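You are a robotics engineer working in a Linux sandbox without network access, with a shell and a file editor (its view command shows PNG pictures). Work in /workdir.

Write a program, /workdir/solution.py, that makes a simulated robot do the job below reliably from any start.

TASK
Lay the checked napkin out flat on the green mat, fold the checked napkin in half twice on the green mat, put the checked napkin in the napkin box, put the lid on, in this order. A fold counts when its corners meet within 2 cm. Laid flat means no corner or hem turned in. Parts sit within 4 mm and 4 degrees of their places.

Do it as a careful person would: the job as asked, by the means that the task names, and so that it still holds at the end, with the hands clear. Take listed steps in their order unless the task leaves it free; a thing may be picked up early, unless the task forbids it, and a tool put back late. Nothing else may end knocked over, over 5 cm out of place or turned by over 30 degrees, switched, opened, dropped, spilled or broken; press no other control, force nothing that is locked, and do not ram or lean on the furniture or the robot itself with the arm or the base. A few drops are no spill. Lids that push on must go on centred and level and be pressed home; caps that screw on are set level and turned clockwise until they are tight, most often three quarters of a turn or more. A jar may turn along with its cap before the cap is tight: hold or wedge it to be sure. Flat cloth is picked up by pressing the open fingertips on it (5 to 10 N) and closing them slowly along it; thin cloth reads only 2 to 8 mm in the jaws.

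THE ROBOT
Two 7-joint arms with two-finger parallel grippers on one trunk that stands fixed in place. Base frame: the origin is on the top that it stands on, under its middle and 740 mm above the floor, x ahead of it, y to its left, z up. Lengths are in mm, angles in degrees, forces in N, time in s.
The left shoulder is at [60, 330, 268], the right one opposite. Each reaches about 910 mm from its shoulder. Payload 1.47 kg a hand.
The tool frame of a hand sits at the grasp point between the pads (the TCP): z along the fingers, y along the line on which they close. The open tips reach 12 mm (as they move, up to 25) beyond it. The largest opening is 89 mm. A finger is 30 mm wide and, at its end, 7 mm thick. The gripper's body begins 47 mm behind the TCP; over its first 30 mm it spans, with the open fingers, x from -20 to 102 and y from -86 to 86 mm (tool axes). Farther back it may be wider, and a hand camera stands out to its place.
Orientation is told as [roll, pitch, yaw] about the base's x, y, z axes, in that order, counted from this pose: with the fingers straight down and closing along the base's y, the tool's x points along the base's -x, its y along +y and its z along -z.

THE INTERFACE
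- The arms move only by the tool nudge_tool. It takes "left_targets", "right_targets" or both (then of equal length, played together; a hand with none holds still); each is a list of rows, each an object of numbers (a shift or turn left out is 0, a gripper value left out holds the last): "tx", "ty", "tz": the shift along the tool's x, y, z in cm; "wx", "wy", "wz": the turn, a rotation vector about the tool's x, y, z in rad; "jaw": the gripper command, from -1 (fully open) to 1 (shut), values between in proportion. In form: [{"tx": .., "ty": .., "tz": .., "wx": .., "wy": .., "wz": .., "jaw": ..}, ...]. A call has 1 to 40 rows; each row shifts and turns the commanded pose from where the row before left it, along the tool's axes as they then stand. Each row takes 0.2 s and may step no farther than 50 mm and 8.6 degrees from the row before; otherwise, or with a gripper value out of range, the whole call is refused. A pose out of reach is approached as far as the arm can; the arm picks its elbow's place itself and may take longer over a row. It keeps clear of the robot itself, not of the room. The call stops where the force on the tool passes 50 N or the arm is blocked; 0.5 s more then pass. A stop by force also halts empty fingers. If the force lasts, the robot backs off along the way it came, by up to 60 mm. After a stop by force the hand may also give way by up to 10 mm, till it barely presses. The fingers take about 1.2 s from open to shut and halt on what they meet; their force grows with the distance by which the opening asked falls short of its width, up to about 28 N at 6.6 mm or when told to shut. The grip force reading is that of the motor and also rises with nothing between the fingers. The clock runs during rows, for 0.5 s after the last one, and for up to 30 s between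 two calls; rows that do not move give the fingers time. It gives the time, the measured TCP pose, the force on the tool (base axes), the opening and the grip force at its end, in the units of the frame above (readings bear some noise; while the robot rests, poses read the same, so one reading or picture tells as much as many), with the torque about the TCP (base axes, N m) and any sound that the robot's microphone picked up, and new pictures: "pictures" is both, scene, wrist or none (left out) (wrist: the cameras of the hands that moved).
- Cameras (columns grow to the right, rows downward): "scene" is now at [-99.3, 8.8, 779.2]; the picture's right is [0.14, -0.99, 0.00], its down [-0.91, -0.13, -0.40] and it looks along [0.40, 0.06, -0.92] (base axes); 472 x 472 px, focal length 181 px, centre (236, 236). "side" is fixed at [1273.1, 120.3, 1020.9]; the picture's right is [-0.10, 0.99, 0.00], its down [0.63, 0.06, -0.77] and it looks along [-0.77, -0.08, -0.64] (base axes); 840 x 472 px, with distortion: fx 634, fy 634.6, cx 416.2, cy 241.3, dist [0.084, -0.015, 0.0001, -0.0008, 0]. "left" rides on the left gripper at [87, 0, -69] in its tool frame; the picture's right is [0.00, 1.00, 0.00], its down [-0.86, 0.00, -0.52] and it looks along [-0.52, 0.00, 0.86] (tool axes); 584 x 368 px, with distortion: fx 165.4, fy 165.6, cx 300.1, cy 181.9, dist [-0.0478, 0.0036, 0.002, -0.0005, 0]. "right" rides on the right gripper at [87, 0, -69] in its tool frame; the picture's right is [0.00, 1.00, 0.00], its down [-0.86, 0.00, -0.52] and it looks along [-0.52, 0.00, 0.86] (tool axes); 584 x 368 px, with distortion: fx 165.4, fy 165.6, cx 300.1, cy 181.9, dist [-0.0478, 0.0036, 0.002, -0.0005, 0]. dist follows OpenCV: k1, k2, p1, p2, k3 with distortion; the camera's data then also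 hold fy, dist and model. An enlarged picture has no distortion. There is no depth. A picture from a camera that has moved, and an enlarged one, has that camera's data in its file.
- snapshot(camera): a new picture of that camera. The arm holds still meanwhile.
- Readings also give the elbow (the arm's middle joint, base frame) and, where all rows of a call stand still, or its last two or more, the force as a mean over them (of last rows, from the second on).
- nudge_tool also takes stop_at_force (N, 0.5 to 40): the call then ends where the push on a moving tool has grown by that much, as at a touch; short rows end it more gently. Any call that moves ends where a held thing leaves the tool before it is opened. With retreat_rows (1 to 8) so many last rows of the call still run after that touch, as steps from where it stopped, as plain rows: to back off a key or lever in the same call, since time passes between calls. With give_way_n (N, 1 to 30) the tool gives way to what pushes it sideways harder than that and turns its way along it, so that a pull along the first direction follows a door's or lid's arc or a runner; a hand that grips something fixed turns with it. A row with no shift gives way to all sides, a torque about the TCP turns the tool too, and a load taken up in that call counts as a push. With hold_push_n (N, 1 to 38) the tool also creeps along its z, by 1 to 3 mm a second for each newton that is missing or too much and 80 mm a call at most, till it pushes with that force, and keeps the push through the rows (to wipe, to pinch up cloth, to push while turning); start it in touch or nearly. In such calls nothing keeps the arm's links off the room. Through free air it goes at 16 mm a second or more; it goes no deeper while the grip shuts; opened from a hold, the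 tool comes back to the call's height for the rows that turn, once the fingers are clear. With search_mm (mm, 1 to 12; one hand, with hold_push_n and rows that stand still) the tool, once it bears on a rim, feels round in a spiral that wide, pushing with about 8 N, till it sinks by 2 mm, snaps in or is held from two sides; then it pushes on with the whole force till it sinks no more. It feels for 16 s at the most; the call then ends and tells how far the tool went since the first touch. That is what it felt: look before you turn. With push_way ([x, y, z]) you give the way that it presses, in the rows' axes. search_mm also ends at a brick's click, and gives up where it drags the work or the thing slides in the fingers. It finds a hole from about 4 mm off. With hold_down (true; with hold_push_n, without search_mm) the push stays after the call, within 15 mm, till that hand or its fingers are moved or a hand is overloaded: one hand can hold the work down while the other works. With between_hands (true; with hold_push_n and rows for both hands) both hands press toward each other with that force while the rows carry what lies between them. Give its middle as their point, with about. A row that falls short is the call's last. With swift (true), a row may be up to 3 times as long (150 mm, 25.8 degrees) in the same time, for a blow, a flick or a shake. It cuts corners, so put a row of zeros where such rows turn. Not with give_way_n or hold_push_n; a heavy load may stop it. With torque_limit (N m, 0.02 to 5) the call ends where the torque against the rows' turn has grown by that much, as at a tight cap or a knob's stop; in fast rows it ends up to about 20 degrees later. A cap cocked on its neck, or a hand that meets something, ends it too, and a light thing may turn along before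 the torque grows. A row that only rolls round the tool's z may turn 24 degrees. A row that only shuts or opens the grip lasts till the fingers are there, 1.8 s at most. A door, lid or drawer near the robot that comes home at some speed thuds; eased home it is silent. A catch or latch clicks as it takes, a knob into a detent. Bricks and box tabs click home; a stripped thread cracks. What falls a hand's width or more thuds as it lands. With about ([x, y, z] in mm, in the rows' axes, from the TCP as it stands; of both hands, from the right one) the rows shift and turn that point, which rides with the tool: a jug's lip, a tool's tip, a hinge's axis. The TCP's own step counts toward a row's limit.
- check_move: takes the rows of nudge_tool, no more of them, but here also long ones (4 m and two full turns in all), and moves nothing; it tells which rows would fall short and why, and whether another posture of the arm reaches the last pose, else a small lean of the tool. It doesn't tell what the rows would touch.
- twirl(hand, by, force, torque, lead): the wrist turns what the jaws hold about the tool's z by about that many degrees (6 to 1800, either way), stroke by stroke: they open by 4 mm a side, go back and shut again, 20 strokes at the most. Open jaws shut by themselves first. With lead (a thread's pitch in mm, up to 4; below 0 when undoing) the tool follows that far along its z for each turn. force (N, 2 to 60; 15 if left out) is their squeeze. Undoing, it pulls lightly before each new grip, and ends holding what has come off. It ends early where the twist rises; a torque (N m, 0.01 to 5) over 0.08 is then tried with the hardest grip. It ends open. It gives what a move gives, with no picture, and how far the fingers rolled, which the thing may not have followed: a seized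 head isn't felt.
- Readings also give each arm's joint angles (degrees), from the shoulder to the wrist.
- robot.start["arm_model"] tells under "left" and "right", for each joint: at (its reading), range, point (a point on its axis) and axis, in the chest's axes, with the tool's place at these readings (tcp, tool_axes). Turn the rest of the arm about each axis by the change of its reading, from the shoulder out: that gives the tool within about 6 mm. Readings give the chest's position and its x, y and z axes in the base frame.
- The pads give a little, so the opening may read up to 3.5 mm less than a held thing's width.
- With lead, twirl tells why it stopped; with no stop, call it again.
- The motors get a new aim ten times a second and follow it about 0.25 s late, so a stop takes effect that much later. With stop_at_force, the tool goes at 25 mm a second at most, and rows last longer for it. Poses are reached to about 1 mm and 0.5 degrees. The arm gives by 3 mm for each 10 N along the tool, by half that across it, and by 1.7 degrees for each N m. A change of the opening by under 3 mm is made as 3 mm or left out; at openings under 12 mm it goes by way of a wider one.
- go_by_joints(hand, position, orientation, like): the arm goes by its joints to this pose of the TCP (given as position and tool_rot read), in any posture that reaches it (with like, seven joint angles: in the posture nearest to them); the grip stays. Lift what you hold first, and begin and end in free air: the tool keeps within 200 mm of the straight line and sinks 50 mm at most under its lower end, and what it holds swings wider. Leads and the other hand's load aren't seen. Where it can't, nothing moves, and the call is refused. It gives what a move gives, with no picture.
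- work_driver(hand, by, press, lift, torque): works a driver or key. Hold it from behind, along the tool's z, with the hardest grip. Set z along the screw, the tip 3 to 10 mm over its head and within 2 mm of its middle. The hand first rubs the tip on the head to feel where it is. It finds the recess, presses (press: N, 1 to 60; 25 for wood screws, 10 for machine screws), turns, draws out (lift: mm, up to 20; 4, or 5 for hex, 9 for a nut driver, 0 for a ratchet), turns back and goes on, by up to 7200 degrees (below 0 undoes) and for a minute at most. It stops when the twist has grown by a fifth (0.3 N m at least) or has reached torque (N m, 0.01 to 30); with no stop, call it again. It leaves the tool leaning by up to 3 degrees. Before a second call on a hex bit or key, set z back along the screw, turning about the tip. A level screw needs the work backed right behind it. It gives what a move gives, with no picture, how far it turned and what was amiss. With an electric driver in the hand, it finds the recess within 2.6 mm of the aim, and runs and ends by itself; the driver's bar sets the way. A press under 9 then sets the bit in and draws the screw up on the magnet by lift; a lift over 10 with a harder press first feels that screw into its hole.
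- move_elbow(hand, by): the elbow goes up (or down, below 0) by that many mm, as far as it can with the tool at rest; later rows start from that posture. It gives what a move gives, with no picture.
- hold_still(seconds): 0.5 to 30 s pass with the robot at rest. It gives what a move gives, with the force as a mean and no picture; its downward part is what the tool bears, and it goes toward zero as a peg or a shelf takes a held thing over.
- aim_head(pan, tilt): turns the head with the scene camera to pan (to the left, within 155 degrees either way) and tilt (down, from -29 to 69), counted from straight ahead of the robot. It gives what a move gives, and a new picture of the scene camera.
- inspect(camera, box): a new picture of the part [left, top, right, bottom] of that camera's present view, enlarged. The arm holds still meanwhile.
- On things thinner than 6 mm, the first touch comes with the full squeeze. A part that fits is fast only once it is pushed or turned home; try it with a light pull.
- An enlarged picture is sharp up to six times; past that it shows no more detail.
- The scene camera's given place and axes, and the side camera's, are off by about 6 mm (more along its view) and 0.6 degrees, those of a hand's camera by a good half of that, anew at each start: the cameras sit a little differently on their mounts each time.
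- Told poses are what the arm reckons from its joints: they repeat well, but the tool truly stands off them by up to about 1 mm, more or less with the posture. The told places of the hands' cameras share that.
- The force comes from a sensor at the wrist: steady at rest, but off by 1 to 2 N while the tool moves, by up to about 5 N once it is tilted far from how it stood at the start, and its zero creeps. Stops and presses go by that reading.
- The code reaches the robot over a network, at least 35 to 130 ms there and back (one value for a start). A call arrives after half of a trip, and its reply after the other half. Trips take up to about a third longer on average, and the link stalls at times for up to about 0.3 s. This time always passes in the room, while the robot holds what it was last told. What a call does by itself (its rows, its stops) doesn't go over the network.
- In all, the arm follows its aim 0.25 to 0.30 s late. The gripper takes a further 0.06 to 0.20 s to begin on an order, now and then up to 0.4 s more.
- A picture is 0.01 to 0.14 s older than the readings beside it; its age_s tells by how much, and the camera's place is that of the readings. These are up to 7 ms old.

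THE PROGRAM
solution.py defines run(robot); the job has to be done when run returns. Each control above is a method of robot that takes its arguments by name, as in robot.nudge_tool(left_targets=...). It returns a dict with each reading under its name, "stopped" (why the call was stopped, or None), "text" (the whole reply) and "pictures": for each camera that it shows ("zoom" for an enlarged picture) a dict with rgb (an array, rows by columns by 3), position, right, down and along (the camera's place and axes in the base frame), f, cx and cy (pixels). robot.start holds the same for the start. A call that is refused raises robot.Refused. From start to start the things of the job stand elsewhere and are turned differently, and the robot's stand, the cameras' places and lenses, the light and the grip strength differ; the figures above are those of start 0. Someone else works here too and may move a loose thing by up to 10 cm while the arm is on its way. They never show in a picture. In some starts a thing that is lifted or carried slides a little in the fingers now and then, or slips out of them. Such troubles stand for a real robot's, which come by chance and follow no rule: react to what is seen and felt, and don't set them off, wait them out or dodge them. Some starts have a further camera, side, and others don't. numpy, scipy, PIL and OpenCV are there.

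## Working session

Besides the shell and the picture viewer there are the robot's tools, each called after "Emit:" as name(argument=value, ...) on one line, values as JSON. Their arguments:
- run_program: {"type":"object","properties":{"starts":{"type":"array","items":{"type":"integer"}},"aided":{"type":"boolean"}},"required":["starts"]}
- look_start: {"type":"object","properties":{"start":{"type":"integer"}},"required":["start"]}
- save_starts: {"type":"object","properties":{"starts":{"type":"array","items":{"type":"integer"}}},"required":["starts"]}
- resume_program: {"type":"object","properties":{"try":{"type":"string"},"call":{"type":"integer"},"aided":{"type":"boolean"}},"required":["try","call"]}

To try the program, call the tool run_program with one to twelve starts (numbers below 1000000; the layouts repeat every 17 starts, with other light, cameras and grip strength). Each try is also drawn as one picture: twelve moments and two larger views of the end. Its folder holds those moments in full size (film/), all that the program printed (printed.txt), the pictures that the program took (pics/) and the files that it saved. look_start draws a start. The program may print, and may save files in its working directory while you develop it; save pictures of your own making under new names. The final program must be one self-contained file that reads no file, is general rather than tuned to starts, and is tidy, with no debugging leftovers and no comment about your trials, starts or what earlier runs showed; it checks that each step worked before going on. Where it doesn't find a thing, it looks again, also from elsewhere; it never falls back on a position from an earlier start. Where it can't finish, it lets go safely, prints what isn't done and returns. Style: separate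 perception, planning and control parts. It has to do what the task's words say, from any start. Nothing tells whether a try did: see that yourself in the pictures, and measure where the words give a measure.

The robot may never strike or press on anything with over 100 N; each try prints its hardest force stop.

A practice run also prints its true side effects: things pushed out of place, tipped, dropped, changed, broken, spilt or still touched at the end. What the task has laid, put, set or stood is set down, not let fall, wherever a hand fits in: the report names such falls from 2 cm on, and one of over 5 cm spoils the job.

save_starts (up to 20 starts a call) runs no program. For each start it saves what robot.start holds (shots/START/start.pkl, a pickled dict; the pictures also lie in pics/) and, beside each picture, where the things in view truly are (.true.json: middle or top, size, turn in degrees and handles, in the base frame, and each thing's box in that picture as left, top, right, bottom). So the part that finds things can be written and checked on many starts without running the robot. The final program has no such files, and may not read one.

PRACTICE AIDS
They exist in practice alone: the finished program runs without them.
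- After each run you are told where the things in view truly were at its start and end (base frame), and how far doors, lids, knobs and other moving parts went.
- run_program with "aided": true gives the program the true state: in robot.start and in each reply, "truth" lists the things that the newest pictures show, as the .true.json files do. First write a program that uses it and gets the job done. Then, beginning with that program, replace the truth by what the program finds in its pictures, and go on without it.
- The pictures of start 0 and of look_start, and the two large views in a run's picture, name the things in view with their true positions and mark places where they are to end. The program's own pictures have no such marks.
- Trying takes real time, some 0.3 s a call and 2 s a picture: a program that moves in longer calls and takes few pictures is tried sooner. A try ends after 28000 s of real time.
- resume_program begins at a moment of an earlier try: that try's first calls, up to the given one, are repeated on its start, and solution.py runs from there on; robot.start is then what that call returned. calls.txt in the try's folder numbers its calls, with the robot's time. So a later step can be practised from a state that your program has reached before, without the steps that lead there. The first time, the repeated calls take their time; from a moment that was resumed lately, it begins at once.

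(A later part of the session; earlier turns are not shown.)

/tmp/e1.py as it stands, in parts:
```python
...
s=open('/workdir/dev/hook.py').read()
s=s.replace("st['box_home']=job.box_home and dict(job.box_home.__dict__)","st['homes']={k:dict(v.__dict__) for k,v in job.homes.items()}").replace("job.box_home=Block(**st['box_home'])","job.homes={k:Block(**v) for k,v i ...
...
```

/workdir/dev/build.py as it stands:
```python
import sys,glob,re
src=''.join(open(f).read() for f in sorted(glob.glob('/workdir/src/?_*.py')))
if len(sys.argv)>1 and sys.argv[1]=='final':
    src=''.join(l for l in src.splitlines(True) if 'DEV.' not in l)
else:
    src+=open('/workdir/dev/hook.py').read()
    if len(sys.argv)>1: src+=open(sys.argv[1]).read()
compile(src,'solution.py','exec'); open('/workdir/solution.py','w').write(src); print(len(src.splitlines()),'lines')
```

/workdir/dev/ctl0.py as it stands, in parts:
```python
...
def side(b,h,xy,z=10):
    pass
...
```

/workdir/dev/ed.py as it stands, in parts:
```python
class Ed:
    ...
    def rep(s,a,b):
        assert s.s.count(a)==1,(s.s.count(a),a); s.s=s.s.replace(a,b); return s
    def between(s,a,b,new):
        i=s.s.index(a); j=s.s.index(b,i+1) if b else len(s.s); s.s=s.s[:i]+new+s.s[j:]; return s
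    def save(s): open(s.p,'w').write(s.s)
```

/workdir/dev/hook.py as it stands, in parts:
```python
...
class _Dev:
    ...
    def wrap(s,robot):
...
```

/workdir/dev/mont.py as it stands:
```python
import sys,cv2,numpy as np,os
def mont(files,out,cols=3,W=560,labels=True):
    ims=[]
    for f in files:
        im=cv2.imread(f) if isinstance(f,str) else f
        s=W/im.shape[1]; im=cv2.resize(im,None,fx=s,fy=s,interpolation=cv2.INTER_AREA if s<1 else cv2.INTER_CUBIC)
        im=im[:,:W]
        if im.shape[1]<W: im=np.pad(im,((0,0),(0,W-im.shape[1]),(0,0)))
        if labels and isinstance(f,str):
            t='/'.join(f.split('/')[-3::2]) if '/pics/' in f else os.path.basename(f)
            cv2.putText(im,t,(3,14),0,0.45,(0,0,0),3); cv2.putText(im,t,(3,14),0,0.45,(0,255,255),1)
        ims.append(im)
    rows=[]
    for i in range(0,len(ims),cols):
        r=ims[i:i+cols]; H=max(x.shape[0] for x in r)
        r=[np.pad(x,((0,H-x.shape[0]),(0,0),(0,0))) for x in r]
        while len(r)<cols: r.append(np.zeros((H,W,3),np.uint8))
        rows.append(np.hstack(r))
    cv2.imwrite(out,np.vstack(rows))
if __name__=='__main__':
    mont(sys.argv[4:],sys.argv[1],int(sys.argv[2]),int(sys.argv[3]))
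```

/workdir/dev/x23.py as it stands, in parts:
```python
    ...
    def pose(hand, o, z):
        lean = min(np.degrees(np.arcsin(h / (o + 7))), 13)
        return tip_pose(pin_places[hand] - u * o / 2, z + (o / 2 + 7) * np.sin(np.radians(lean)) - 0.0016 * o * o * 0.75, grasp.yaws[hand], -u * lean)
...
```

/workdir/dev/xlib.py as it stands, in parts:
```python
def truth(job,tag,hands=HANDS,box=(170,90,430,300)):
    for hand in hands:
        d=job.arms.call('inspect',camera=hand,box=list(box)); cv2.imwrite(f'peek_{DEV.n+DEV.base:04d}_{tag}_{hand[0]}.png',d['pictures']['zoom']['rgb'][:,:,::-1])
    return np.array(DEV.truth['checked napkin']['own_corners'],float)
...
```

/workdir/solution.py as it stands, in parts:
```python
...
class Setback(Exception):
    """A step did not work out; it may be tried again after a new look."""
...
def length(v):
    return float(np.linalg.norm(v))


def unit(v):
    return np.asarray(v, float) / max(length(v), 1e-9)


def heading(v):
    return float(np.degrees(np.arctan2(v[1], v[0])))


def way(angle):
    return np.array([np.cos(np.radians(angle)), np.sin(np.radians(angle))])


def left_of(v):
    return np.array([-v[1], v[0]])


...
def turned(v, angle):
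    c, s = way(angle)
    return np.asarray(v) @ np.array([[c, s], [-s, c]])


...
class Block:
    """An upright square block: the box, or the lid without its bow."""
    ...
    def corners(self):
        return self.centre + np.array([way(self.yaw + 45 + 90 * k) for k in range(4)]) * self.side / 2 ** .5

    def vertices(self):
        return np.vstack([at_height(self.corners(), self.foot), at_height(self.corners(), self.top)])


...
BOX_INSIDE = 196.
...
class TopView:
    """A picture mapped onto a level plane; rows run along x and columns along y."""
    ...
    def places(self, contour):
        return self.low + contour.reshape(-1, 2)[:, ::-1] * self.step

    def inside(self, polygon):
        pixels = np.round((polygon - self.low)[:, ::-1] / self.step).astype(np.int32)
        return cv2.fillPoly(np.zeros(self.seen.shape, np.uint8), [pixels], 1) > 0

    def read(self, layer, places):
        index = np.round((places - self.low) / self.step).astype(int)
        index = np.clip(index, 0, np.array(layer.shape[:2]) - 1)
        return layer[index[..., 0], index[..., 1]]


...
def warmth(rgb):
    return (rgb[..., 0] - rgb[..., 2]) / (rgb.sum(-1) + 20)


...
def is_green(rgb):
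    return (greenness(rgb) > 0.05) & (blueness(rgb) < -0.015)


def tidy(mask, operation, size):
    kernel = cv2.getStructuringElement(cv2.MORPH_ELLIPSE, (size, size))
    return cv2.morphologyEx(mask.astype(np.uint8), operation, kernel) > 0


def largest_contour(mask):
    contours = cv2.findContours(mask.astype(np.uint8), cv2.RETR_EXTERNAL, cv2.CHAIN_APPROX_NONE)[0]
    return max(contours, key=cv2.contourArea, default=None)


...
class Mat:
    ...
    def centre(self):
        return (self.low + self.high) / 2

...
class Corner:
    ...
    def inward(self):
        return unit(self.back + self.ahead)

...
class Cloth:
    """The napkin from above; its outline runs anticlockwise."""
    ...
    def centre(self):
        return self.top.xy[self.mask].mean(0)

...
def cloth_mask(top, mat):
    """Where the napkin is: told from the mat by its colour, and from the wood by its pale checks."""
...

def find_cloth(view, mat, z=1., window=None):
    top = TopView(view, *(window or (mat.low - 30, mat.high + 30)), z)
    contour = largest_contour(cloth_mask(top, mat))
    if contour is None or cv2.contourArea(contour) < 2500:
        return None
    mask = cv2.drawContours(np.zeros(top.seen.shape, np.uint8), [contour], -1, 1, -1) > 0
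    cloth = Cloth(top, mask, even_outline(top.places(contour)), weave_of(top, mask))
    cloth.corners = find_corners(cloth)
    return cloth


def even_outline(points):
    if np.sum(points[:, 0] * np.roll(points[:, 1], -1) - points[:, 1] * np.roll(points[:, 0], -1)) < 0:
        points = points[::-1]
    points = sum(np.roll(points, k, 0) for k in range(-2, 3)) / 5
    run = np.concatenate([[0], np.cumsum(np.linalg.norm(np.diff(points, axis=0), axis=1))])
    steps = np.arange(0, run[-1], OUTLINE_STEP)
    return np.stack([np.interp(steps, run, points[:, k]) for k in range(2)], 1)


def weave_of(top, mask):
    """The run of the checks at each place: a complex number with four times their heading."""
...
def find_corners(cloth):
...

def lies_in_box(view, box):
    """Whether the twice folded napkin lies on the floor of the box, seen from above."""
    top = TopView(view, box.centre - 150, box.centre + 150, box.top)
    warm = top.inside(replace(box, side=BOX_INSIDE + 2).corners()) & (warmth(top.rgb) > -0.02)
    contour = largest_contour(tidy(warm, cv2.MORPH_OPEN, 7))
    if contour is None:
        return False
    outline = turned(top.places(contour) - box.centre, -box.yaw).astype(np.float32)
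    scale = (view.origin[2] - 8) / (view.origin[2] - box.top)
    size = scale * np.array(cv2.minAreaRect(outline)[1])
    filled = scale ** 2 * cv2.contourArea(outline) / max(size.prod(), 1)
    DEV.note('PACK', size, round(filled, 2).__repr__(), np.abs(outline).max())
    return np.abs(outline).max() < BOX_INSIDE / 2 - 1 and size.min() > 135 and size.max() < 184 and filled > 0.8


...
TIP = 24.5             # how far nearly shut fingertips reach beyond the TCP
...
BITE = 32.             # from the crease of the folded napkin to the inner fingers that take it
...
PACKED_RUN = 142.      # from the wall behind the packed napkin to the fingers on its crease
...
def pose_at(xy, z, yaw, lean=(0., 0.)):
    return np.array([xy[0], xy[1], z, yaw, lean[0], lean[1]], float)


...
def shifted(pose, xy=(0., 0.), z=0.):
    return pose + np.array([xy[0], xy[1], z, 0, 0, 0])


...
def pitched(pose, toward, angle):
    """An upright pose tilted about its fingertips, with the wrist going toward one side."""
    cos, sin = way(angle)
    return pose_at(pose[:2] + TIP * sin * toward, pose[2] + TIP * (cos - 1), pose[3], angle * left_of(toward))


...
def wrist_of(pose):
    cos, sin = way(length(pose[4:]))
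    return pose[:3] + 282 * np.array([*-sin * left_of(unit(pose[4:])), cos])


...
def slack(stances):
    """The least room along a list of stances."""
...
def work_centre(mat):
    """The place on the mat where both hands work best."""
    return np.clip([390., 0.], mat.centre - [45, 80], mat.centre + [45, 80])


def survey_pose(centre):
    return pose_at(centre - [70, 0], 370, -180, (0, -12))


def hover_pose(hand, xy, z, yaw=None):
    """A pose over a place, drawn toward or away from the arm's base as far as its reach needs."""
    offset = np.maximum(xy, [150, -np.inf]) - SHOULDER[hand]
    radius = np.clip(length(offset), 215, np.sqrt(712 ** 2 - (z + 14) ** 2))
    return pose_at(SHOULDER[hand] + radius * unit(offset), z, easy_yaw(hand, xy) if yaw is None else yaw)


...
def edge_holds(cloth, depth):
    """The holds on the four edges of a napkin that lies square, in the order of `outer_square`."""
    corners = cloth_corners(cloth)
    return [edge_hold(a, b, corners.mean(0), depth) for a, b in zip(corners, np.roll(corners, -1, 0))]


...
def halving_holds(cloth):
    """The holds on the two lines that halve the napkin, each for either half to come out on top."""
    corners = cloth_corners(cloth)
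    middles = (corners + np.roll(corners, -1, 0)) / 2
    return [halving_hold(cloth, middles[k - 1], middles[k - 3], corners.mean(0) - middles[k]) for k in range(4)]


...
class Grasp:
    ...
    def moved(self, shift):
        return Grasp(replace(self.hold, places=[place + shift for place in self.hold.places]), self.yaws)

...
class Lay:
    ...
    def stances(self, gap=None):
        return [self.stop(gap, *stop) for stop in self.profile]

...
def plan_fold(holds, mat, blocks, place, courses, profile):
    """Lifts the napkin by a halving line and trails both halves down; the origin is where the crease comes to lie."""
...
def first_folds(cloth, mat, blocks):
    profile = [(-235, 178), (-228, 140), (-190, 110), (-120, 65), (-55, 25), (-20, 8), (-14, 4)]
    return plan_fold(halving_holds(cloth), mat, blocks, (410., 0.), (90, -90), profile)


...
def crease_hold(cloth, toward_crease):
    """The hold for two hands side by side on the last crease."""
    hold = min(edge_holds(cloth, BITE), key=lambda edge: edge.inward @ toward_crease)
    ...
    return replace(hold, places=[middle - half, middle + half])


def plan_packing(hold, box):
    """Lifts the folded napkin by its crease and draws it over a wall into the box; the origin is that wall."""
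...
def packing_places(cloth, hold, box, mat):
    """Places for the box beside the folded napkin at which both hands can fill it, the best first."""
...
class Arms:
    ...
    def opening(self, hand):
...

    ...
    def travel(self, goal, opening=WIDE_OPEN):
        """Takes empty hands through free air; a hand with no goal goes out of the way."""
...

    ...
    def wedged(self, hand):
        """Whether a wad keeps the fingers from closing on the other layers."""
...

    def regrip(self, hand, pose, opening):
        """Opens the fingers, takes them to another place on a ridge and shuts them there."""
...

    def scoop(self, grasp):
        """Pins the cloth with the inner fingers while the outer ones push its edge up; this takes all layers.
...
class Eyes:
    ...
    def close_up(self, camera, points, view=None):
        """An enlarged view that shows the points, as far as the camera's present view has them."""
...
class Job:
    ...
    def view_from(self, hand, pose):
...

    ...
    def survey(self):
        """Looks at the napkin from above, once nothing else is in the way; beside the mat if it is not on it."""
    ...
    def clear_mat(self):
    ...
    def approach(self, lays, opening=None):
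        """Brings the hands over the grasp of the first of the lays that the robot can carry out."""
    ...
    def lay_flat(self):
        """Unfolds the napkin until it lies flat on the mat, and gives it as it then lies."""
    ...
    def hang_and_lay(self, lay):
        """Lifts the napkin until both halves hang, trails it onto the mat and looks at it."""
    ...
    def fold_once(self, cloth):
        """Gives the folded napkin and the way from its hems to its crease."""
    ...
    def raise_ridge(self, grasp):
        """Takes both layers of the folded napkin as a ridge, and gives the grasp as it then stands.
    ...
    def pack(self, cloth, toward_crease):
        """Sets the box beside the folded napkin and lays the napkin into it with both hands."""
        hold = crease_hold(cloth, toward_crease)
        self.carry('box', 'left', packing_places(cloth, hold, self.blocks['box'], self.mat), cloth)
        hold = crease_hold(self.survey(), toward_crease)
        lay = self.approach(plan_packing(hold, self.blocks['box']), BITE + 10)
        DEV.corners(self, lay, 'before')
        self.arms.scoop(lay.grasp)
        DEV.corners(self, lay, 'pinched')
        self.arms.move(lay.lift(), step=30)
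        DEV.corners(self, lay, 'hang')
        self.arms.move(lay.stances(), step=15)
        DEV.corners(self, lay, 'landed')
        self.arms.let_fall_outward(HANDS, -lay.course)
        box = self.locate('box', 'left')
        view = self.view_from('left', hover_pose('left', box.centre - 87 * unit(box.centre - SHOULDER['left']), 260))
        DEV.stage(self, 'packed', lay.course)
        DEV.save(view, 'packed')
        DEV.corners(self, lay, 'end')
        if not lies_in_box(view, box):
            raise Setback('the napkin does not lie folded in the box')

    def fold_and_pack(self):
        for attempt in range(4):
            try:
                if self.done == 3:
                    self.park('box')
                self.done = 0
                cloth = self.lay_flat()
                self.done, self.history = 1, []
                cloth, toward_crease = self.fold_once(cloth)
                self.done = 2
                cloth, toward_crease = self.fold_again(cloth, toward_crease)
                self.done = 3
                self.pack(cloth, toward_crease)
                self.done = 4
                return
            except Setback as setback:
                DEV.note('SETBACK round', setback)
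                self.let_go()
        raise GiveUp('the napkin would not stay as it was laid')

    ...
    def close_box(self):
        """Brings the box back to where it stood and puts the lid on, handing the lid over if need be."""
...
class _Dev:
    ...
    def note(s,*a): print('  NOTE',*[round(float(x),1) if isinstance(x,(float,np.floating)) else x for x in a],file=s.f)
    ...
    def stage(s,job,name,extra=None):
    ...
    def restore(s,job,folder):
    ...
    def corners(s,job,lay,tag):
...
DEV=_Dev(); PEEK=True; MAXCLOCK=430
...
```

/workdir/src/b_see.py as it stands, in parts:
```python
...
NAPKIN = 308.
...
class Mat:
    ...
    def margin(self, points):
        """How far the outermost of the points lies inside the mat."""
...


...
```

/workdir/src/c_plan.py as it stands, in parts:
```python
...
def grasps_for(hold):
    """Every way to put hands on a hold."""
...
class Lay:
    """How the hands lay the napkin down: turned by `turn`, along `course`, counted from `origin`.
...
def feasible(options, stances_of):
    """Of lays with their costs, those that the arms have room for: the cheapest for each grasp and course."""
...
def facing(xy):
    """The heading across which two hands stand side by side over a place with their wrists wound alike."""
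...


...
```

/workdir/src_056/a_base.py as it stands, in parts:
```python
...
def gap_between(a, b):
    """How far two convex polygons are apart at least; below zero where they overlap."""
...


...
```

```bash
cd /workdir && cp -r src src_066 && cd dev && cat ed.py && PYTHONPATH=. python3 - <<'EOF'
from ed import Ed
c=Ed('c')
c.between("def pitched(","def tool_axes",'''def wrist_way(lean):
    """The way from the fingertips to the wrist."""
    cos, sin = way(length(lean))
    return np.array([*-sin * left_of(unit(lean)), cos])


def tilted(pose, toward, angle):
    """A pose tilted about its fingertips, with the wrist going toward one side."""
    lean = pose[4:] + angle * left_of(toward)
    return np.array([*pose[:3] + TIP * (wrist_way(lean) - wrist_way(pose[4:])), pose[3], *lean])


''')
c.between("def wrist_of(","def arm_slack",'''def wrist_of(pose):
    return pose[:3] + 282 * wrist_way(pose[4:])


''')
c.rep("""    closing: list = None                # the lines on which the fingers shut, if not the inward one
""","""    closing: list = None                # the lines on which the fingers shut, if not the inward one
    splay: float = 0.                   # how far the hands lean away from each other
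""")
c.rep("""        scale = gap / self.gap if gap else 1
        return {hand: pose_at(middle + scale * turned(place - self.middle, turn), height + TIP, yaw + turn)
                for (hand, yaw), place in zip(self.yaws.items(), self.hold.places)}
""","""        offsets = turned(np.array(self.hold.places) - self.middle, turn) * (gap / self.gap if gap else 1)
        z = height + TIP + 15 * np.radians(self.hold.splay)
        return {hand: tilted(pose_at(middle + offset, z, yaw + turn), unit(offset), self.hold.splay)
                for (hand, yaw), offset in zip(self.yaws.items(), offsets)}
""")
c.rep("pitched(pose, self.course, pitch)","tilted(pose, self.course, pitch)")
c.between("def first_folds(","def crease_hold",'''def first_folds(cloth, mat, blocks):
    profile = [(-235, 178), (-228, 140), (-190, 110), (-120, 65), (-55, 25), (-20, 8), (-14, 4)]
    return plan_fold(halving_holds(cloth), mat, blocks, (360., 0.), (180,), profile)


def second_folds(cloth, toward_crease, mat, blocks):
    """The lays across the first fold, with one hand behind the other; their holds begin at its crease."""
    holds = sorted(halving_holds(cloth), key=lambda hold: hold.width)[:2]
    holds = [replace(hold, places=sorted(hold.places, key=lambda place: -place @ toward_crease), splay=8.)
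             for hold in holds]
    return plan_fold(holds, mat, blocks, (370., 0.), (90, -90), DEEP_GRIP_PROFILE)


def squaring_lays(cloth, toward_crease, mat, blocks):
    """The lays by the first crease that even out the twice folded napkin and leave room for the box."""
    return plan_fold([crease_hold(cloth, toward_crease)], mat, blocks, (380., -110.), (180,), DEEP_GRIP_PROFILE)


''')
c.rep('''"""The hold for two hands side by side on the last crease."""''','''"""The hold for two hands side by side on a crease."""''')
c.rep("NEARLY_FLAT = 0.75 ","DEEP_GRIP_PROFILE = [(-215, 165), (-208, 120), (-170, 92), (-110, 54), (-60, 24), (-34, 9)]\nNEARLY_FLAT = 0.75 ")
c.rep("profile = [(-30, 190), (-25, 150, 5), (40, 125, 15), (80, 98, 15), (100, 58, 15), (120, 32, 15), (PACKED_RUN, 22, 15)]",
      "profile = [(-30, 190), (-25, 150), (40, 125), (80, 98), (100, 58), (120, 32), (PACKED_RUN, 18)]")
c.save()
e=Ed('e')
e.between("        for aside, height in ((0, 20), (7, 14)","    # ----- packing",'''        for aside, height in ((0, 18), (7, 14), (-7, 14)):
            arms.regrip(follower, shifted(at_hems, tow + aside * grasp.hold.inward, height), 40)
            if arms.opening(follower) > 2.05 and not arms.wedged(follower):
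                break
        if not arms.holds(follower):
            raise Setback('the fingers are empty')
        arms.regrip(leader, shifted(at_crease, tow, height), 26)
        return grasp.moved(tow)

    def fold_again(self, cloth, toward_crease):
        lay = self.approach(second_folds(cloth, toward_crease, self.mat, self.blocks))
        DEV.corners(self, lay, 'before')
        lay = replace(lay, grasp=self.raise_ridge(lay.grasp))
        DEV.corners(self, lay, 'pinched')
        cloth = self.hang_and_lay(lay)
        DEV.corners(self, lay, 'end')
        DEV.stage(self, 'folded twice', turned(toward_crease, lay.turn))
        if not is_folded(cloth, 2):
            raise Setback('the second fold is askew')
        return cloth, turned(toward_crease, lay.turn)

    def square_up(self, cloth, toward_crease):
        """Lets the twice folded napkin hang from its first crease, which brings its corners together."""
        lay = self.approach(squaring_lays(cloth, toward_crease, self.mat, self.blocks), BITE + 10)
        DEV.corners(self, lay, 'before')
        self.arms.scoop(lay.grasp)
        DEV.corners(self, lay, 'pinched')
        cloth = self.hang_and_lay(lay)
        DEV.corners(self, lay, 'end')
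        DEV.stage(self, 'squared', lay.course)
        is_folded(cloth, 2)
        return cloth, lay.course

''')
e.save()
EOF
cat > x46.py <<'EOF'

def variant():
    L=open('/workdir/dev/variants.txt').read().split(); open('/workdir/dev/variants.txt','w').write(' '.join(L[1:])); DEV.note('INFO variant',L[0]); return L[0]
_if=is_folded
def is_folded(c,n): DEV.note('INFO is_folded',_if(c,n)); return True
def experiment(robot):
    V=variant().split(','); job=Job(robot); DEV.restore(job,V[0]); job.clutter=[]
    cloth=job.survey(); hold=min(edge_holds(cloth,BITE),key=lambda e:e.inward@job.extra)
    lay=job.approach(plan_fold([hold],job.mat,job.blocks,(360,0),(180,),DEEP_GRIP_PROFILE),BITE+10)
    DEV.corners(job,lay,'before'); job.arms.scoop(lay.grasp); cloth=job.hang_and_lay(lay); DEV.corners(job,lay,'end'); DEV.stage(job,'folded once',lay.course)
    cloth,toward=job.fold_again(cloth,lay.course)
    cloth,toward=job.square_up(cloth,toward)
    C=np.array(DEV.truth['checked napkin']['own_corners'],float)
    if 'pack' in V and np.linalg.norm(C[:,None]-C,axis=-1).max()<50: job.pack(cloth,toward)
EOF
cd .. && python3 dev/build.py dev/x46.py && echo 039_start8,pack > dev/variants.txt
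cat > /tmp/t.py <<'EOF'
import importlib.util,numpy as np,pickle,glob,os,time
os.chdir('/tmp'); sp=importlib.util.spec_from_file_location('s','/workdir/solution.py'); S=importlib.util.module_from_spec(sp); import sys; sys.modules['s']=S; sp.loader.exec_module(S)
class C:
    def __init__(s,cen,h,a,b): s.centre=np.array(cen,float); s.q=s.centre+S.turned(np.array([[1,1],[-1,1],[-1,-1],[1,-1]])*[a/2,b/2],h)
    def between_stripes(s,p,a): return p
S.cloth_corners=S.outer_square=lambda c:c.q
def show(n,L): print('  ',n,[(''.join(h[0] for h in l.grasp.yaws),round(l.turn),l.origin.round().tolist(),round(S.heading(l.course)),round(S.slack(l.stances())),round(S.slack([l.grasp.start]))) for l in L[:3]])
for mc in ((315,-50),(265,-200),(265,50),(465,-200),(465,50)):
  t=time.time(); mat=S.Mat(np.array(mc)-[225.,300],np.array(mc)+[225.,300]); wc=S.work_centre(mat); print(mc)
  blocks={'box':S.Block(np.array([mc[0]+100.,wc[1]+385]),0,202,40),'lid':S.Block(np.array([mc[0]+100.,wc[1]-385]),0,212,24)}
  L=list(S.first_folds(C(wc,3,310,310),mat,blocks)); show('f1',L); l=L[0]; tw=l.course
  L=list(S.second_folds(C(l.origin-78*l.course,S.heading(l.course),157,312),tw,mat,blocks)); show('f2',L)
  if not L: continue
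  l=L[0]; tw=S.turned(tw,l.turn)
  L=list(S.squaring_lays(C(l.origin-78*l.course,S.heading(l.course),158,158),tw,mat,blocks)); show('sq',L)
  if not L: continue
  l=L[0]; c=C(l.origin-78*l.course,S.heading(l.course),158,158); h=S.crease_hold(c,l.course)
  P=S.packing_places(c,h,blocks['box'],mat); print('   ',len(P),[(p.centre.round(),round(p.yaw),round(S.slack(next(S.plan_packing(h,p)).stances()))) for p in P[:2]],round(time.time()-t,1))
EOF
python3 /tmp/t.py
```

```text
class Ed:
    def __init__(s,name):
        import glob; s.p=glob.glob(f'/workdir/src/{name}_*.py')[0]; s.s=open(s.p).read()
    def rep(s,a,b):
        assert s.s.count(a)==1,(s.s.count(a),a); s.s=s.s.replace(a,b); return s
    def between(s,a,b,new):
        i=s.s.index(a); j=s.s.index(b,i+1) if b else len(s.s); s.s=s.s[:i]+new+s.s[j:]; return s
    def save(s): open(s.p,'w').write(s.s)
2006 lines
(315, -50)
   f1 [('lr', 87, [283.0, 0.0], 180, 23, 82), ('lr', 87, [283.0, 0.0], 180, 16, 11), ('lr', -3, [283.0, 0.0], 180, 16, 16)]
   f2 [('lr', 0, [370.0, -77.0], -90, 15, 30), ('rl', 0, [370.0, 77.0], 90, 15, 30), ('lr', -4, [365.0, -112.0], -94, 14, 30)]
   sq [('lr', -12, [305.0, -94.0], 168, 16, 16), ('lr', -11, [330.0, -95.0], 169, 16, 16), ('lr', -12, [280.0, -94.0], 168, 15, 16)]
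    22 [(array([366., 135.]), 15, 16), (array([416., 135.]), 14, 16)] 2.4
(265, -200)
   f1 []Traceback (most recent call last):
  File "/tmp/t.py", line 11, in <module>
    L=list(S.first_folds(C(wc,3,310,310),mat,blocks)); show('f1',L); l=L[0]; tw=l.course
                                                                       ~^^^
IndexError: list index out of range
```

```bash
cd /workdir/dev && PYTHONPATH=. python3 - <<'EOF'
from ed import Ed
c=Ed('c')
c.between("    best = np.clip(place, mat.low + 105","    return feasible(options, Lay.stances)",'''    options = []
    for rank, hold in enumerate(holds):
        outline = np.array([[1, 1], [1, -1], [-1, -1], [-1, 1]]) * [NAPKIN / 4, hold.width / 2]
        shifts = itertools.product((0, -25, 25, -50), (0, -35, 35, -70))
        for grasp, shift, course in itertools.product(grasps_for(hold), shifts, courses):
            extent = turned(outline, course).max(0) + 30
            middle = np.clip(place, mat.low + extent, mat.high - extent) + shift
            course += facing(middle)
            turn = wrap(course + 180 - heading(hold.inward))
            lay = Lay(grasp, turn, way(course), middle + NAPKIN / 4 * way(course), profile)
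            trail = middle + turned(outline * [1.5, 1] - [NAPKIN / 8, 0], course)
            if (mat.margin(middle + turned(outline, course)) > 15
                    and min(gap_between(trail, block.corners()) for block in blocks.values()) > 15):
                options.append((10 * rank + 0.3 * length(shift) + 0.1 * abs(turn), lay))
''')
c.save()
EOF
cd .. && python3 dev/build.py dev/x46.py && python3 /tmp/t.py
```

```text
2007 lines
(315, -50)
   f1 [('lr', 87, [283.0, 0.0], 180, 23, 82), ('lr', 87, [283.0, 0.0], 180, 16, 11), ('lr', -3, [283.0, 0.0], 180, 16, 16)]
   f2 [('lr', 0, [370.0, -77.0], -90, 15, 30), ('rl', 0, [370.0, 77.0], 90, 15, 30), ('lr', -4, [365.0, -112.0], -94, 14, 30)]
   sq [('lr', -12, [305.0, -94.0], 168, 16, 16), ('lr', -11, [330.0, -95.0], 169, 16, 16), ('lr', -12, [280.0, -94.0], 168, 15, 16)]
    22 [(array([366., 135.]), 15, 16), (array([416., 135.]), 14, 16)] 1.9
(265, -200)
   f1 [('lr', 78, [284.0, -73.0], 171, 25, 32), ('lr', 78, [284.0, -73.0], 171, 16, 16), ('lr', -12, [284.0, -73.0], 171, 16, 16)]
   f2 [('lr', 8, [369.0, -84.0], -91, 15, 27), ('lr', 8, [344.0, -84.0], -91, 19, 27), ('lr', 8, [394.0, -84.0], -91, 12, 27)]
   sq [('lr', -11, [305.0, -94.0], 168, 16, 16), ('lr', -11, [280.0, -94.0], 168, 15, 16), ('lr', -7, [304.0, -64.0], 172, 16, 16)]
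    17 [(array([366., 135.]), 15, 16), (array([366., 150.]), 16, 16)] 1.1
(265, 50)
   f1 [('lr', 87, [283.0, 0.0], 180, 23, 32), ('lr', 87, [283.0, 0.0], 180, 16, 15), ('lr', -3, [283.0, 0.0], 180, 16, 16)]
   f2 [('lr', 0, [370.0, -77.0], -90, 15, 30), ('rl', 0, [370.0, 77.0], 90, 15, 30), ('lr', -4, [365.0, -112.0], -94, 14, 30)]
   sq [('lr', -12, [305.0, -94.0], 168, 16, 16), ('lr', -12, [280.0, -94.0], 168, 15, 16), ('lr', -8, [304.0, -64.0], 172, 16, 16)]
    17 [(array([366., 135.]), 15, 16), (array([366., 150.]), 16, 16)] 1.6
(465, -200)
   f1 [('lr', 78, [284.0, -73.0], 171, 25, 53), ('lr', 78, [284.0, -73.0], 171, 16, 16), ('lr', -12, [284.0, -73.0], 171, 16, 16)]
   f2 [('lr', 8, [369.0, -84.0], -91, 15, 27), ('lr', 8, [344.0, -84.0], -91, 19, 27), ('lr', 8, [394.0, -84.0], -91, 12, 27)]
   sq [('lr', -11, [305.0, -94.0], 168, 16, 16), ('lr', -11, [330.0, -95.0], 169, 16, 16), ('lr', -11, [280.0, -94.0], 168, 15, 16)]
    22 [(array([366., 135.]), 15, 16), (array([416., 135.]), 14, 16)] 1.0
(465, 50)
   f1 [('lr', 87, [283.0, 0.0], 180, 23, 83), ('lr', 87, [283.0, 0.0], 180, 16, 8), ('lr', -3, [283.0, 0.0], 180, 16, 16)]
   f2 [('lr', 0, [370.0, -77.0], -90, 15, 30), ('rl', 0, [370.0, 77.0], 90, 15, 30), ('lr', -4, [365.0, -112.0], -94, 14, 30)]
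   sq [('lr', -12, [305.0, -94.0], 168, 16, 16), ('lr', -11, [330.0, -95.0], 169, 16, 16), ('lr', -12, [280.0, -94.0], 168, 15, 16)]
    22 [(array([366., 135.]), 15, 16), (array([416., 135.]), 14, 16)] 1.3
```

Emit:
resume_program(try="039_start8", call=159, aided=true)

```text
start 8: the program ran to its end; ended at 459 s after 108 calls; force stops 0; side effects: none; picture: runs/067_start8/film.png
truly, at the start (base frame, mm): checked napkin middle [383.0, -50.0, 22.0], its own corners [[463.0, -90.0, 1.0], [407.0, 15.0, 1.0], [423.0, -12.0, 23.0], [300.0, -149.0, 12.0]], 18% lying open; green mat top [315.0, -50.0, 0.0], turned 90.0 degrees; napkin box top [309.0, 169.0, 4.0], turned -151.0 degrees; napkin box middle [309.0, 169.0, 20.0], turned -151.0 degrees; bow lid middle [294.0, -331.0, 22.0], turned 148.0 degrees
truly, at the end (base frame, mm): checked napkin middle [353.0, 127.0, 8.0], its own corners [[408.0, 212.0, 8.0], [415.0, 218.0, 5.0], [416.0, 217.0, 5.0], [418.0, 203.0, 5.0]], 26% lying open; green mat top [315.0, -50.0, 0.0], turned 90.0 degrees; napkin box top [350.0, 128.0, 4.0], turned -166.0 degrees; napkin box middle [350.0, 128.0, 20.0], turned -166.0 degrees; bow lid middle [312.0, -384.0, 22.0], turned -179.0 degrees; teal t-shirt middle [169.0, -623.0, 36.0], its own corners (two of the hem, then the upper outer ends) [[165.0, -544.0, 5.0], [173.0, -616.0, 5.0], [71.0, -672.0, 5.0], [246.0, -568.0, 5.0]], the middle of its top edge [146.0, -707.0, 9.0], 20% lying open; washing tub middle [160.0, -620.0, 35.0], turned 180.0 degrees
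last):
  File "solution.py", line 1992, in run
    try: (experiment if 'experiment' in globals() else _run)(DEV.wrap(robot))
         ~~~~~~~~~~~~~~~~~~~~~~~~~~~~~~~~~~~~~~~~~~~~~~~~~~~^^^^^^^^^^^^^^^^^
  File "solution.py", line 2007, in experiment
    if 'pack' in V and np.linalg.norm(C[:,None]-C,axis=-1).max()<50: job.pack(cloth,toward)
                                                                     ~~~~~~~~^^^^^^^^^^^^^^
  File "solution.py", line 1820, in pack
    raise Setback('the napkin does not lie folded in the box')
<run_path>.Setback: the napkin does not lie folded in the box
```

```bash
cd /workdir; grep -E "NOTE|!" runs/067_start8/log.txt | cut -c1-200 | head -70; python3 dev/mont.py v/m.png 5 400 $(ls runs/067_start8/peek_*.png) runs/067_start8/top_0[2345].png
```

```text
  NOTE INFO variant 039_start8,pack
  NOTE restored 276.6 276.9
    ! every row is in reach
  NOTE plan hem w320 lr t-90 c180 -215
  NOTE REL before [[124, 155, 1], [122, 156, 1], [127, -160, 3], [126, -159, 4]]
  NOTE INFO scoop [('left', 2.3, 5.1), ('right', 2.7, 5.5)]
  NOTE REL hang [[216, 152, 22], [220, 153, 28], [218, -162, 21], [217, -161, 24]]
  NOTE REL landed [[173, 154, 1], [174, 154, 1], [176, -161, 3], [175, -162, 4]]
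  NOTE REL end [[173, 154, 1], [174, 154, 1], [176, -161, 3], [175, -161, 4]]
  NOTE RESULT [1, 1, 315, 315, 315, 315] top 13.0
  NOTE STAGE folded once call 178
    ! every row is in reach
  NOTE plan middle w159 lr t0 c-90 -215
  NOTE REL before [[-156, -79, 3], [-156, -78, 4], [159, -76, 1], [159, -75, 1]]
  NOTE INFO regrip left 2.3
  NOTE INFO regrip right 3.1
  NOTE INFO regrip left 2.7
  NOTE REL pinched [[-124, -80, 3], [-123, -78, 4], [122, -77, 2], [122, -79, 1]]
  NOTE REL hang [[204, -67, 26], [204, -68, 32], [230, -68, 35], [226, -70, 29]]
  NOTE REL landed [[163, -72, 1], [151, -74, 1], [163, -73, 3], [163, -75, 1]]
  NOTE REL end [[163, -72, 1], [152, -74, 1], [163, -73, 3], [163, -75, 1]]
  NOTE RESULT [2, 3, 3, 11, 11, 11] top 17.0
  NOTE STAGE folded twice call 212
  NOTE FOLD 2 [163.8 164.3 161.9 167.2] 5.9 [3.9 2.8 2.8 7.2]
  NOTE INFO is_folded True
    ! every row is in reach
  NOTE plan hem w168 lr t-12 c168 -215
  NOTE REL before [[126, 75, 1], [127, 75, 3], [128, 64, 1], [129, 75, 1]]
  NOTE INFO scoop [('left', 3.1, 8.2), ('right', 4.8, 6.9)]
  NOTE REL pinched [[125, 76, 1], [122, 72, 4], [126, 64, 1], [127, 75, 2]]
  NOTE REL hang [[226, 78, 33], [232, 76, 42], [223, 64, 30], [231, 79, 35]]
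  NOTE REL landed [[163, 79, 1], [161, 73, 3], [161, 64, 1], [165, 77, 1]]
  NOTE REL end [[163, 78, 1], [161, 73, 3], [160, 64, 1], [164, 77, 1]]
  NOTE RESULT [1, 6, 6, 9, 14, 14] top 29.0
  NOTE STAGE squared call 230
  NOTE FOLD 2 [153.9 171.5 157.3 166.2] 4.8 [2.8 5.3 2.7 7.1]
  NOTE INFO is_folded True
  NOTE locate box True Block(centre=array([312. , 382.2]), yaw=np.float64(0.7358893878629083), side=np.float64(200.1867662554872), top=40.0, foot=0.0)
  NOTE locate box True Block(centre=array([349.9, 128.6]), yaw=np.float64(14.380653827494964), side=np.float64(201.51211012821295), top=40.0, foot=0.0)
    ! every row is in reach
  NOTE plan hem w166 lr t25 c-166 -30
  NOTE REL before [[120, 64, 1], [122, 73, 3], [125, 77, 1], [124, 78, 1]]
  NOTE INFO scoop [('left', 4.0, 4.0), ('right', 6.7, 13.4)]
  NOTE INFO scoop [('right', 5.2, 8.5)]
  NOTE REL pinched [[123, 63, 1], [120, 71, 4], [127, 76, 1], [125, 76, 1]]
  NOTE REL hang [[35, 60, 58], [44, 77, 70], [36, 82, 62], [29, 74, 57]]
  NOTE REL landed [[-14, 55, 5], [-21, 66, 8], [-13, 70, 5], [-12, 69, 5]]
  NOTE locate box True Block(centre=array([349.8, 128.5]), yaw=np.float64(14.43175626265143), side=np.float64(201.63092360483677), top=40.0, foot=0.0)
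  NOTE STAGE packed call 267
  NOTE REL end [[-14, 55, 5], [-21, 66, 8], [-13, 70, 5], [-12, 69, 5]]
  NOTE RESULT [1, 10, 10, 14, 14, 15] top 25.0
  NOTE PACK [190.9 202.5] np.float64(0.76) 99.9
  NOTE EXCEPTION Traceback (most recent call last):
```

View /workdir/v/m.png

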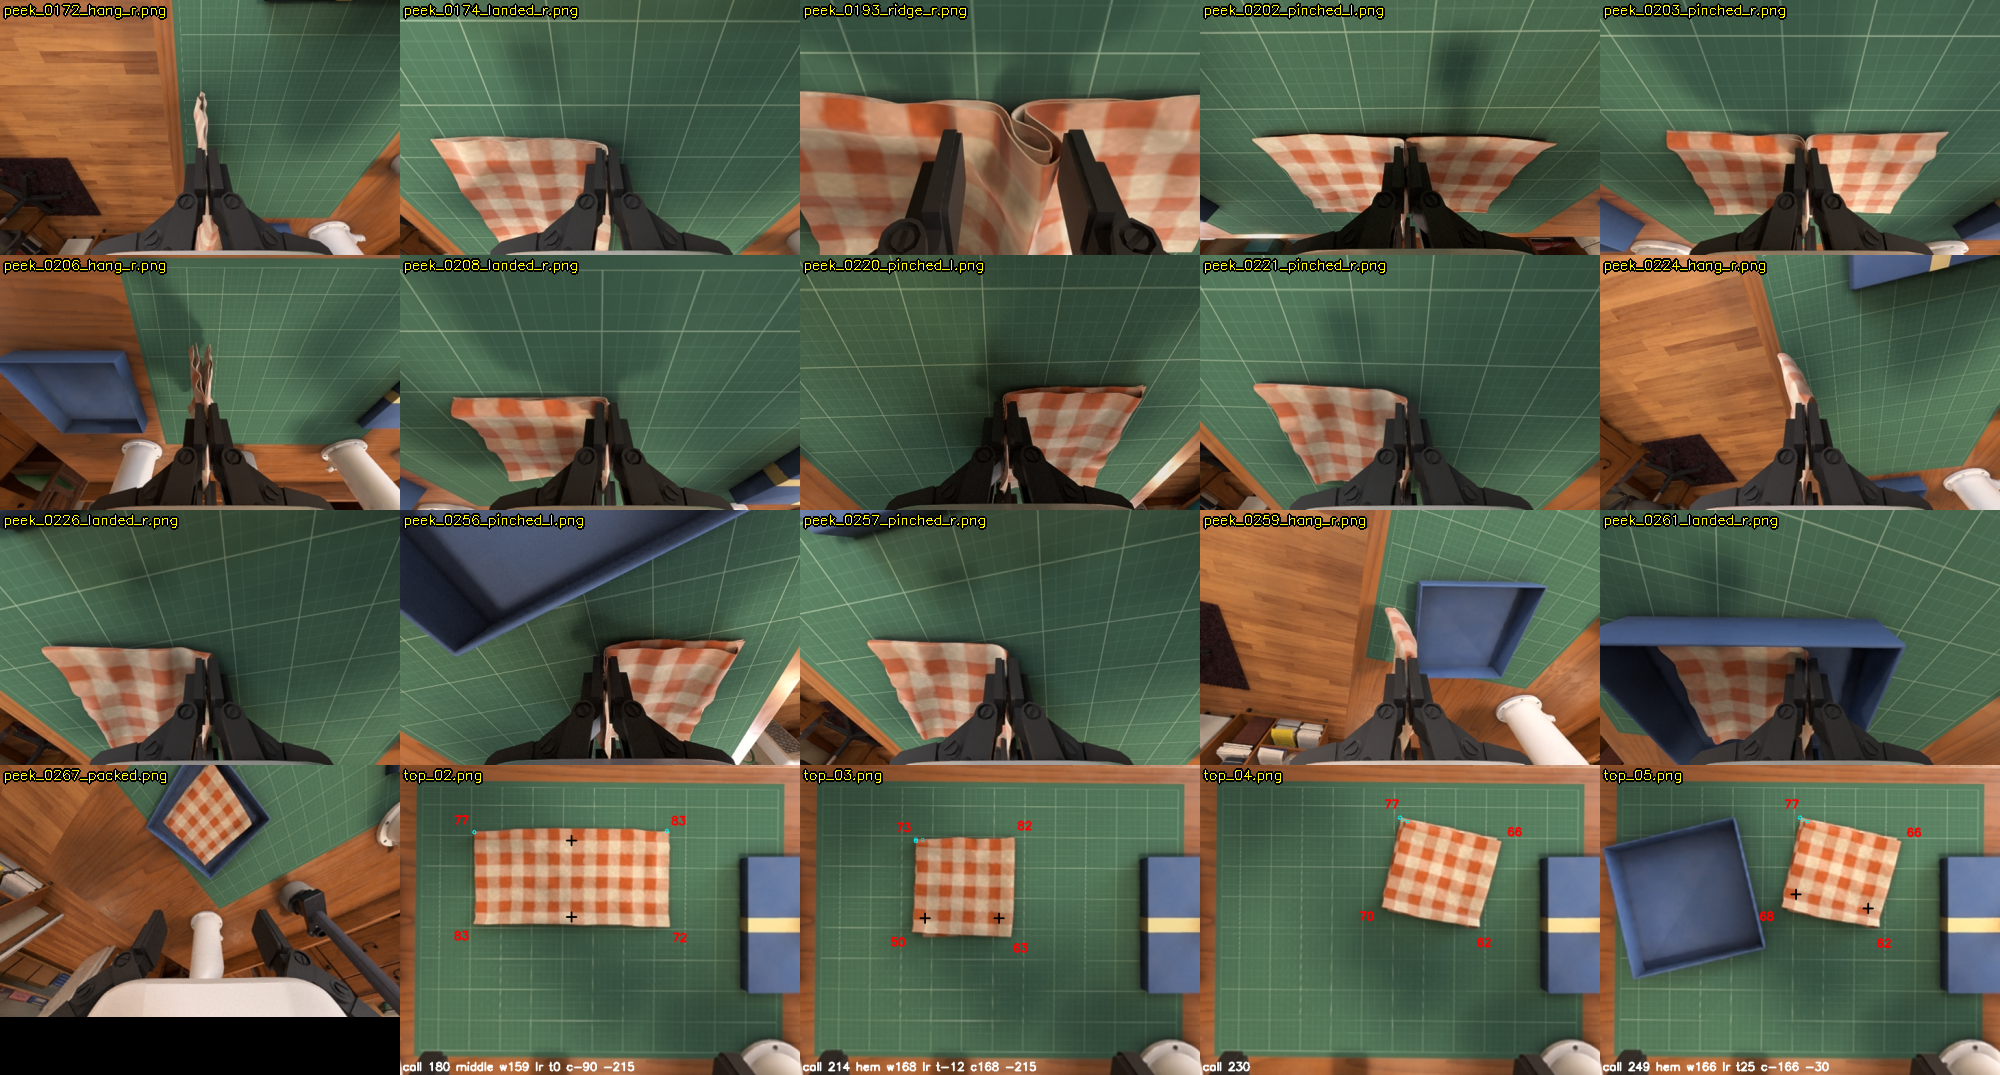

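```bash
cd /workdir && sed -n 1,135p src/b_see.py; cat dev/rel.sh dev/many.sh
```

```text
# ======================================================================================
# Perception
# ======================================================================================

NAPKIN = 308.
STRIPE = 19.4          # the napkin's middle lines run between two of its stripes
BOX = Block(np.zeros(2), 0., side=202., top=40.)
LID = Block(np.zeros(2), 0., side=212., top=24.)
BOX_INSIDE = 196.


class View:
    """A picture with its camera; `mount` corrects the camera's place and turn in its own axes."""

    def __init__(self, picture, mount=np.zeros(6)):
        axes = np.array([picture[name] for name in ('right', 'down', 'along')], float)
        self.picture = picture
        self.origin = np.asarray(picture['position'], float) + mount[:3] @ axes
        self.axes = Rotation.from_rotvec(mount[3:], degrees=True).as_matrix() @ axes

    def project(self, points):
        lens = self.picture
        x, y, z = np.moveaxis((np.asarray(points, float) - self.origin) @ self.axes.T, -1, 0)
        z = np.where(z > 0.35 * np.hypot(x, y), z, np.nan)
        x, y = x / z, y / z
        k1, k2, p1, p2, k3 = lens.get('dist', np.zeros(5))
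        r = x * x + y * y
        gain = 1 + k1 * r + k2 * r ** 2 + k3 * r ** 3
        u = x * gain + 2 * p1 * x * y + p2 * (r + 2 * x * x)
        v = y * gain + p1 * (r + 2 * y * y) + 2 * p2 * x * y
        return np.stack([lens['f'] * u + lens['cx'], lens.get('fy', lens['f']) * v + lens['cy']], -1)

    def colours(self, pixels):
        """The colours at a grid of pixels; black outside the picture."""
        pixels = np.nan_to_num(pixels, nan=-9).astype(np.float32) - 0.5
        return cv2.remap(self.picture['rgb'].astype(np.float32), pixels[..., 0], pixels[..., 1],
                         cv2.INTER_LINEAR)


class TopView:
    """A picture mapped onto a level plane; rows run along x and columns along y."""

    def __init__(self, view, low, high, z=0., step=1.):
        self.low, self.step = np.asarray(low, float), step
        self.xy = np.stack(np.meshgrid(np.arange(low[0], high[0], step), np.arange(low[1], high[1], step),
                                       indexing='ij'), -1)
        self.rgb = view.colours(view.project(at_height(self.xy, z)))
        self.seen = self.rgb.sum(-1) > 0

    def places(self, contour):
        return self.low + contour.reshape(-1, 2)[:, ::-1] * self.step

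    def inside(self, polygon):
        pixels = np.round((polygon - self.low)[:, ::-1] / self.step).astype(np.int32)
        return cv2.fillPoly(np.zeros(self.seen.shape, np.uint8), [pixels], 1) > 0

    def read(self, layer, places):
        index = np.round((places - self.low) / self.step).astype(int)
        index = np.clip(index, 0, np.array(layer.shape[:2]) - 1)
        return layer[index[..., 0], index[..., 1]]


def greenness(rgb):
    return (rgb[..., 1] - rgb[..., 0]) / (rgb.sum(-1) + 20)


def blueness(rgb):
    return (rgb[..., 2] - np.maximum(rgb[..., 0], rgb[..., 1])) / (rgb.sum(-1) + 20)


def warmth(rgb):
    return (rgb[..., 0] - rgb[..., 2]) / (rgb.sum(-1) + 20)


def is_blue(rgb):
    return (blueness(rgb) > -0.005) & (warmth(rgb) < -0.06)


def is_green(rgb):
    return (greenness(rgb) > 0.05) & (blueness(rgb) < -0.015)


def tidy(mask, operation, size):
    kernel = cv2.getStructuringElement(cv2.MORPH_ELLIPSE, (size, size))
    return cv2.morphologyEx(mask.astype(np.uint8), operation, kernel) > 0


def largest_contour(mask):
    contours = cv2.findContours(mask.astype(np.uint8), cv2.RETR_EXTERNAL, cv2.CHAIN_APPROX_NONE)[0]
    return max(contours, key=cv2.contourArea, default=None)


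# ----- mat, box and lid ---------------------------------------------------------------

TABLE_LOW, TABLE_HIGH = (-30, -780), (840, 780)


@dataclass
class Mat:
    low: np.ndarray
    high: np.ndarray

    @property
    def centre(self):
        return (self.low + self.high) / 2

    def margin(self, points):
        """How far the outermost of the points lies inside the mat."""
        return float(min((points - self.low).min(), (self.high - points).min()))


def find_mat(view):
    top = TopView(view, TABLE_LOW, TABLE_HIGH, step=3.)
    green = tidy(is_green(cv2.GaussianBlur(top.rgb, (0, 0), 1)), cv2.MORPH_OPEN, 3)
    contour = largest_contour(tidy(green, cv2.MORPH_DILATE, 31))
    if contour is None:
        return None
    places = top.xy[green & top.inside(top.places(contour))]
    mat = Mat(np.percentile(places, 0.2, 0) - top.step, np.percentile(places, 99.8, 0) + top.step)
    return mat if min(mat.high - mat.low) > 380 else None


def find_blocks(view):
    """The rough places of the box and the lid, by name, as far as the view shows them."""
    top = TopView(view, TABLE_LOW, TABLE_HIGH, z=LID.top + 6, step=4.)
    blue = is_blue(top.rgb).astype(np.float32)
    best, best_yaw = np.zeros_like(blue), np.zeros_like(blue)
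    grid = np.stack(np.meshgrid(*[np.arange(-46, 47) * top.step] * 2, indexing='ij'), -1)
    for yaw in range(0, 90, 3):
        out = np.abs(turned(grid, -yaw)).max(-1)
        rim, around = (out > 84) & (out < 105), (out > 109) & (out < 128)
        pattern = (rim / rim.sum() - 0.5 * around / around.sum()).astype(np.float32)
        match = cv2.filter2D(blue, -1, pattern, borderType=cv2.BORDER_CONSTANT)
#!/bin/bash
cd /workdir; r=$1; shift; for s in "$@"; do echo "=== $s"; sed -n '/STAGE flat/,$p' runs/${r}_start$s/log.txt | grep -E "NOTE (REL|RESULT|SETB|plan|FOLD|PACK|INFO)" | grep -vE "${SKIP:-zzzz}" | sed 's/  NOTE //; s/, /,/g; s/REL //' | cut -c1-150; done
#!/bin/bash
cd /workdir; date; F=""
for r in "$@"; do d=$(ls -d runs/$r*); echo "== $d"; grep -E -A12 "NOTE EXC" $d/log.txt | tail -4; grep -E "NOTE (REL|PROBE|RESULT|SETB|squee|FOLD|PACK|flat|INFO)|^    ! .*(fall short|stopped)" $d/log.txt | sed 's/  NOTE //; s/, /,/g; s/REL //' | cut -c1-150; F="$F $(ls -tr $d/top_* $d/peek_* | grep -E "${PICK:-.}" | tail -${COLS:-5})"; done
python3 dev/mont.py v/m.png ${COLS:-5} ${TILE:-380} $F
```

```bash
cd /workdir/dev && PYTHONPATH=. python3 - <<'EOF'
from ed import Ed
b=Ed('b')
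b.between("def find_cloth(","def even_outline",'''def cloth_from(top, mask):
    contour = largest_contour(mask)
    if contour is None or cv2.contourArea(contour) < 2500:
        return None
    mask = cv2.drawContours(np.zeros(top.seen.shape, np.uint8), [contour], -1, 1, -1) > 0
    cloth = Cloth(top, mask, even_outline(top.places(contour)), weave_of(top, mask))
    cloth.corners = find_corners(cloth)
    return cloth


def find_cloth(view, mat, window=None):
    top = TopView(view, *(window or (mat.low - 30, mat.high + 30)), z=1.)
    return cloth_from(top, cloth_mask(top, mat))


def find_packed_cloth(view, box):
    """The napkin as far as it lies within the rim of the box, seen from above."""
    top = TopView(view, box.centre - 170, box.centre + 170, z=7.)
    rgb = cv2.GaussianBlur(top.rgb, (0, 0), 0.8)
    floor = top.seen & top.inside(replace(box, side=BOX_INSIDE + 16).corners())
    return cloth_from(top, tidy(floor & (warmth(rgb) > -0.02) & ~is_green(rgb), cv2.MORPH_OPEN, 5))


''')
b.between("def lies_in_box(",None,'''def lies_in_box(cloth, box):
    """Whether no part of the napkin climbs far up a wall of the box."""
    DEV.note('PACK', np.abs(turned(cloth.outline - box.centre, -box.yaw)).max())
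    return np.abs(turned(cloth.outline - box.centre, -box.yaw)).max() < BOX_INSIDE / 2 + 5
''')
b.save()
c=Ed('c')
c.rep("""def survey_pose(centre):
    return pose_at(centre - [70, 0], 370, -180, (0, -12))""","""def survey_pose(centre, z=370):
    return pose_at(centre - [70, 0], z, -180, (0, -12))""")
c.save()
e=Ed('e')
e.between("        view = self.view_from('left', hover_pose('left', box.centre - 87","    def fold_and_pack",'''        view = self.view_from('left', survey_pose(box.centre, 300))
        cloth = find_packed_cloth(self.eyes.close_up('left', replace(box, side=box.side + 50).vertices(), view), box)
        DEV.stage(self, 'packed', lay.course)
        DEV.show(cloth) if cloth else None
        DEV.corners(self, lay, 'end')
        if not (cloth and lies_in_box(cloth, box) and is_folded(cloth, 2)):
            raise Setback('the napkin does not lie folded in the box')

''')
e.rep("""                self.done = 3
                self.pack""","""                cloth, toward_crease = self.square_up(cloth, toward_crease)
                self.done = 3
                self.pack""")
e.save()
EOF
cat > x47.py <<'EOF'

MAXCLOCK=330
_if=is_folded
def spread(n):
    C=np.array(DEV.truth['checked napkin']['own_corners'],float); D=np.linalg.norm(C[:,None]-C,axis=-1); return np.sort(D[np.triu_indices(4,1)])[1 if n==1 else 5]
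def is_folded(cloth,times):
    DEV.note('INFO is_folded',_if(cloth,times)); return True
def experiment(robot):
    job=Job(robot); job.clear_mat()
    try: cloth=job.lay_flat()
    except GiveUp:
        cloth=job.survey()
        if cloth.share<0.88: return
    DEV.stage(job,'flat')
    cloth,toward=job.fold_once(cloth); cloth,toward=job.fold_again(cloth,toward)
    cloth,toward=job.square_up(cloth,toward)
    if spread(2)>25: cloth,toward=job.square_up(cloth,toward)
    if spread(2)>60: return
    job.pack(cloth,toward); job.close_box(); job.arms.travel({})
EOF
cd .. && python3 dev/build.py dev/x47.py && python3 -m pyflakes solution.py 2>/dev/null | head
```

```text
2017 lines
```

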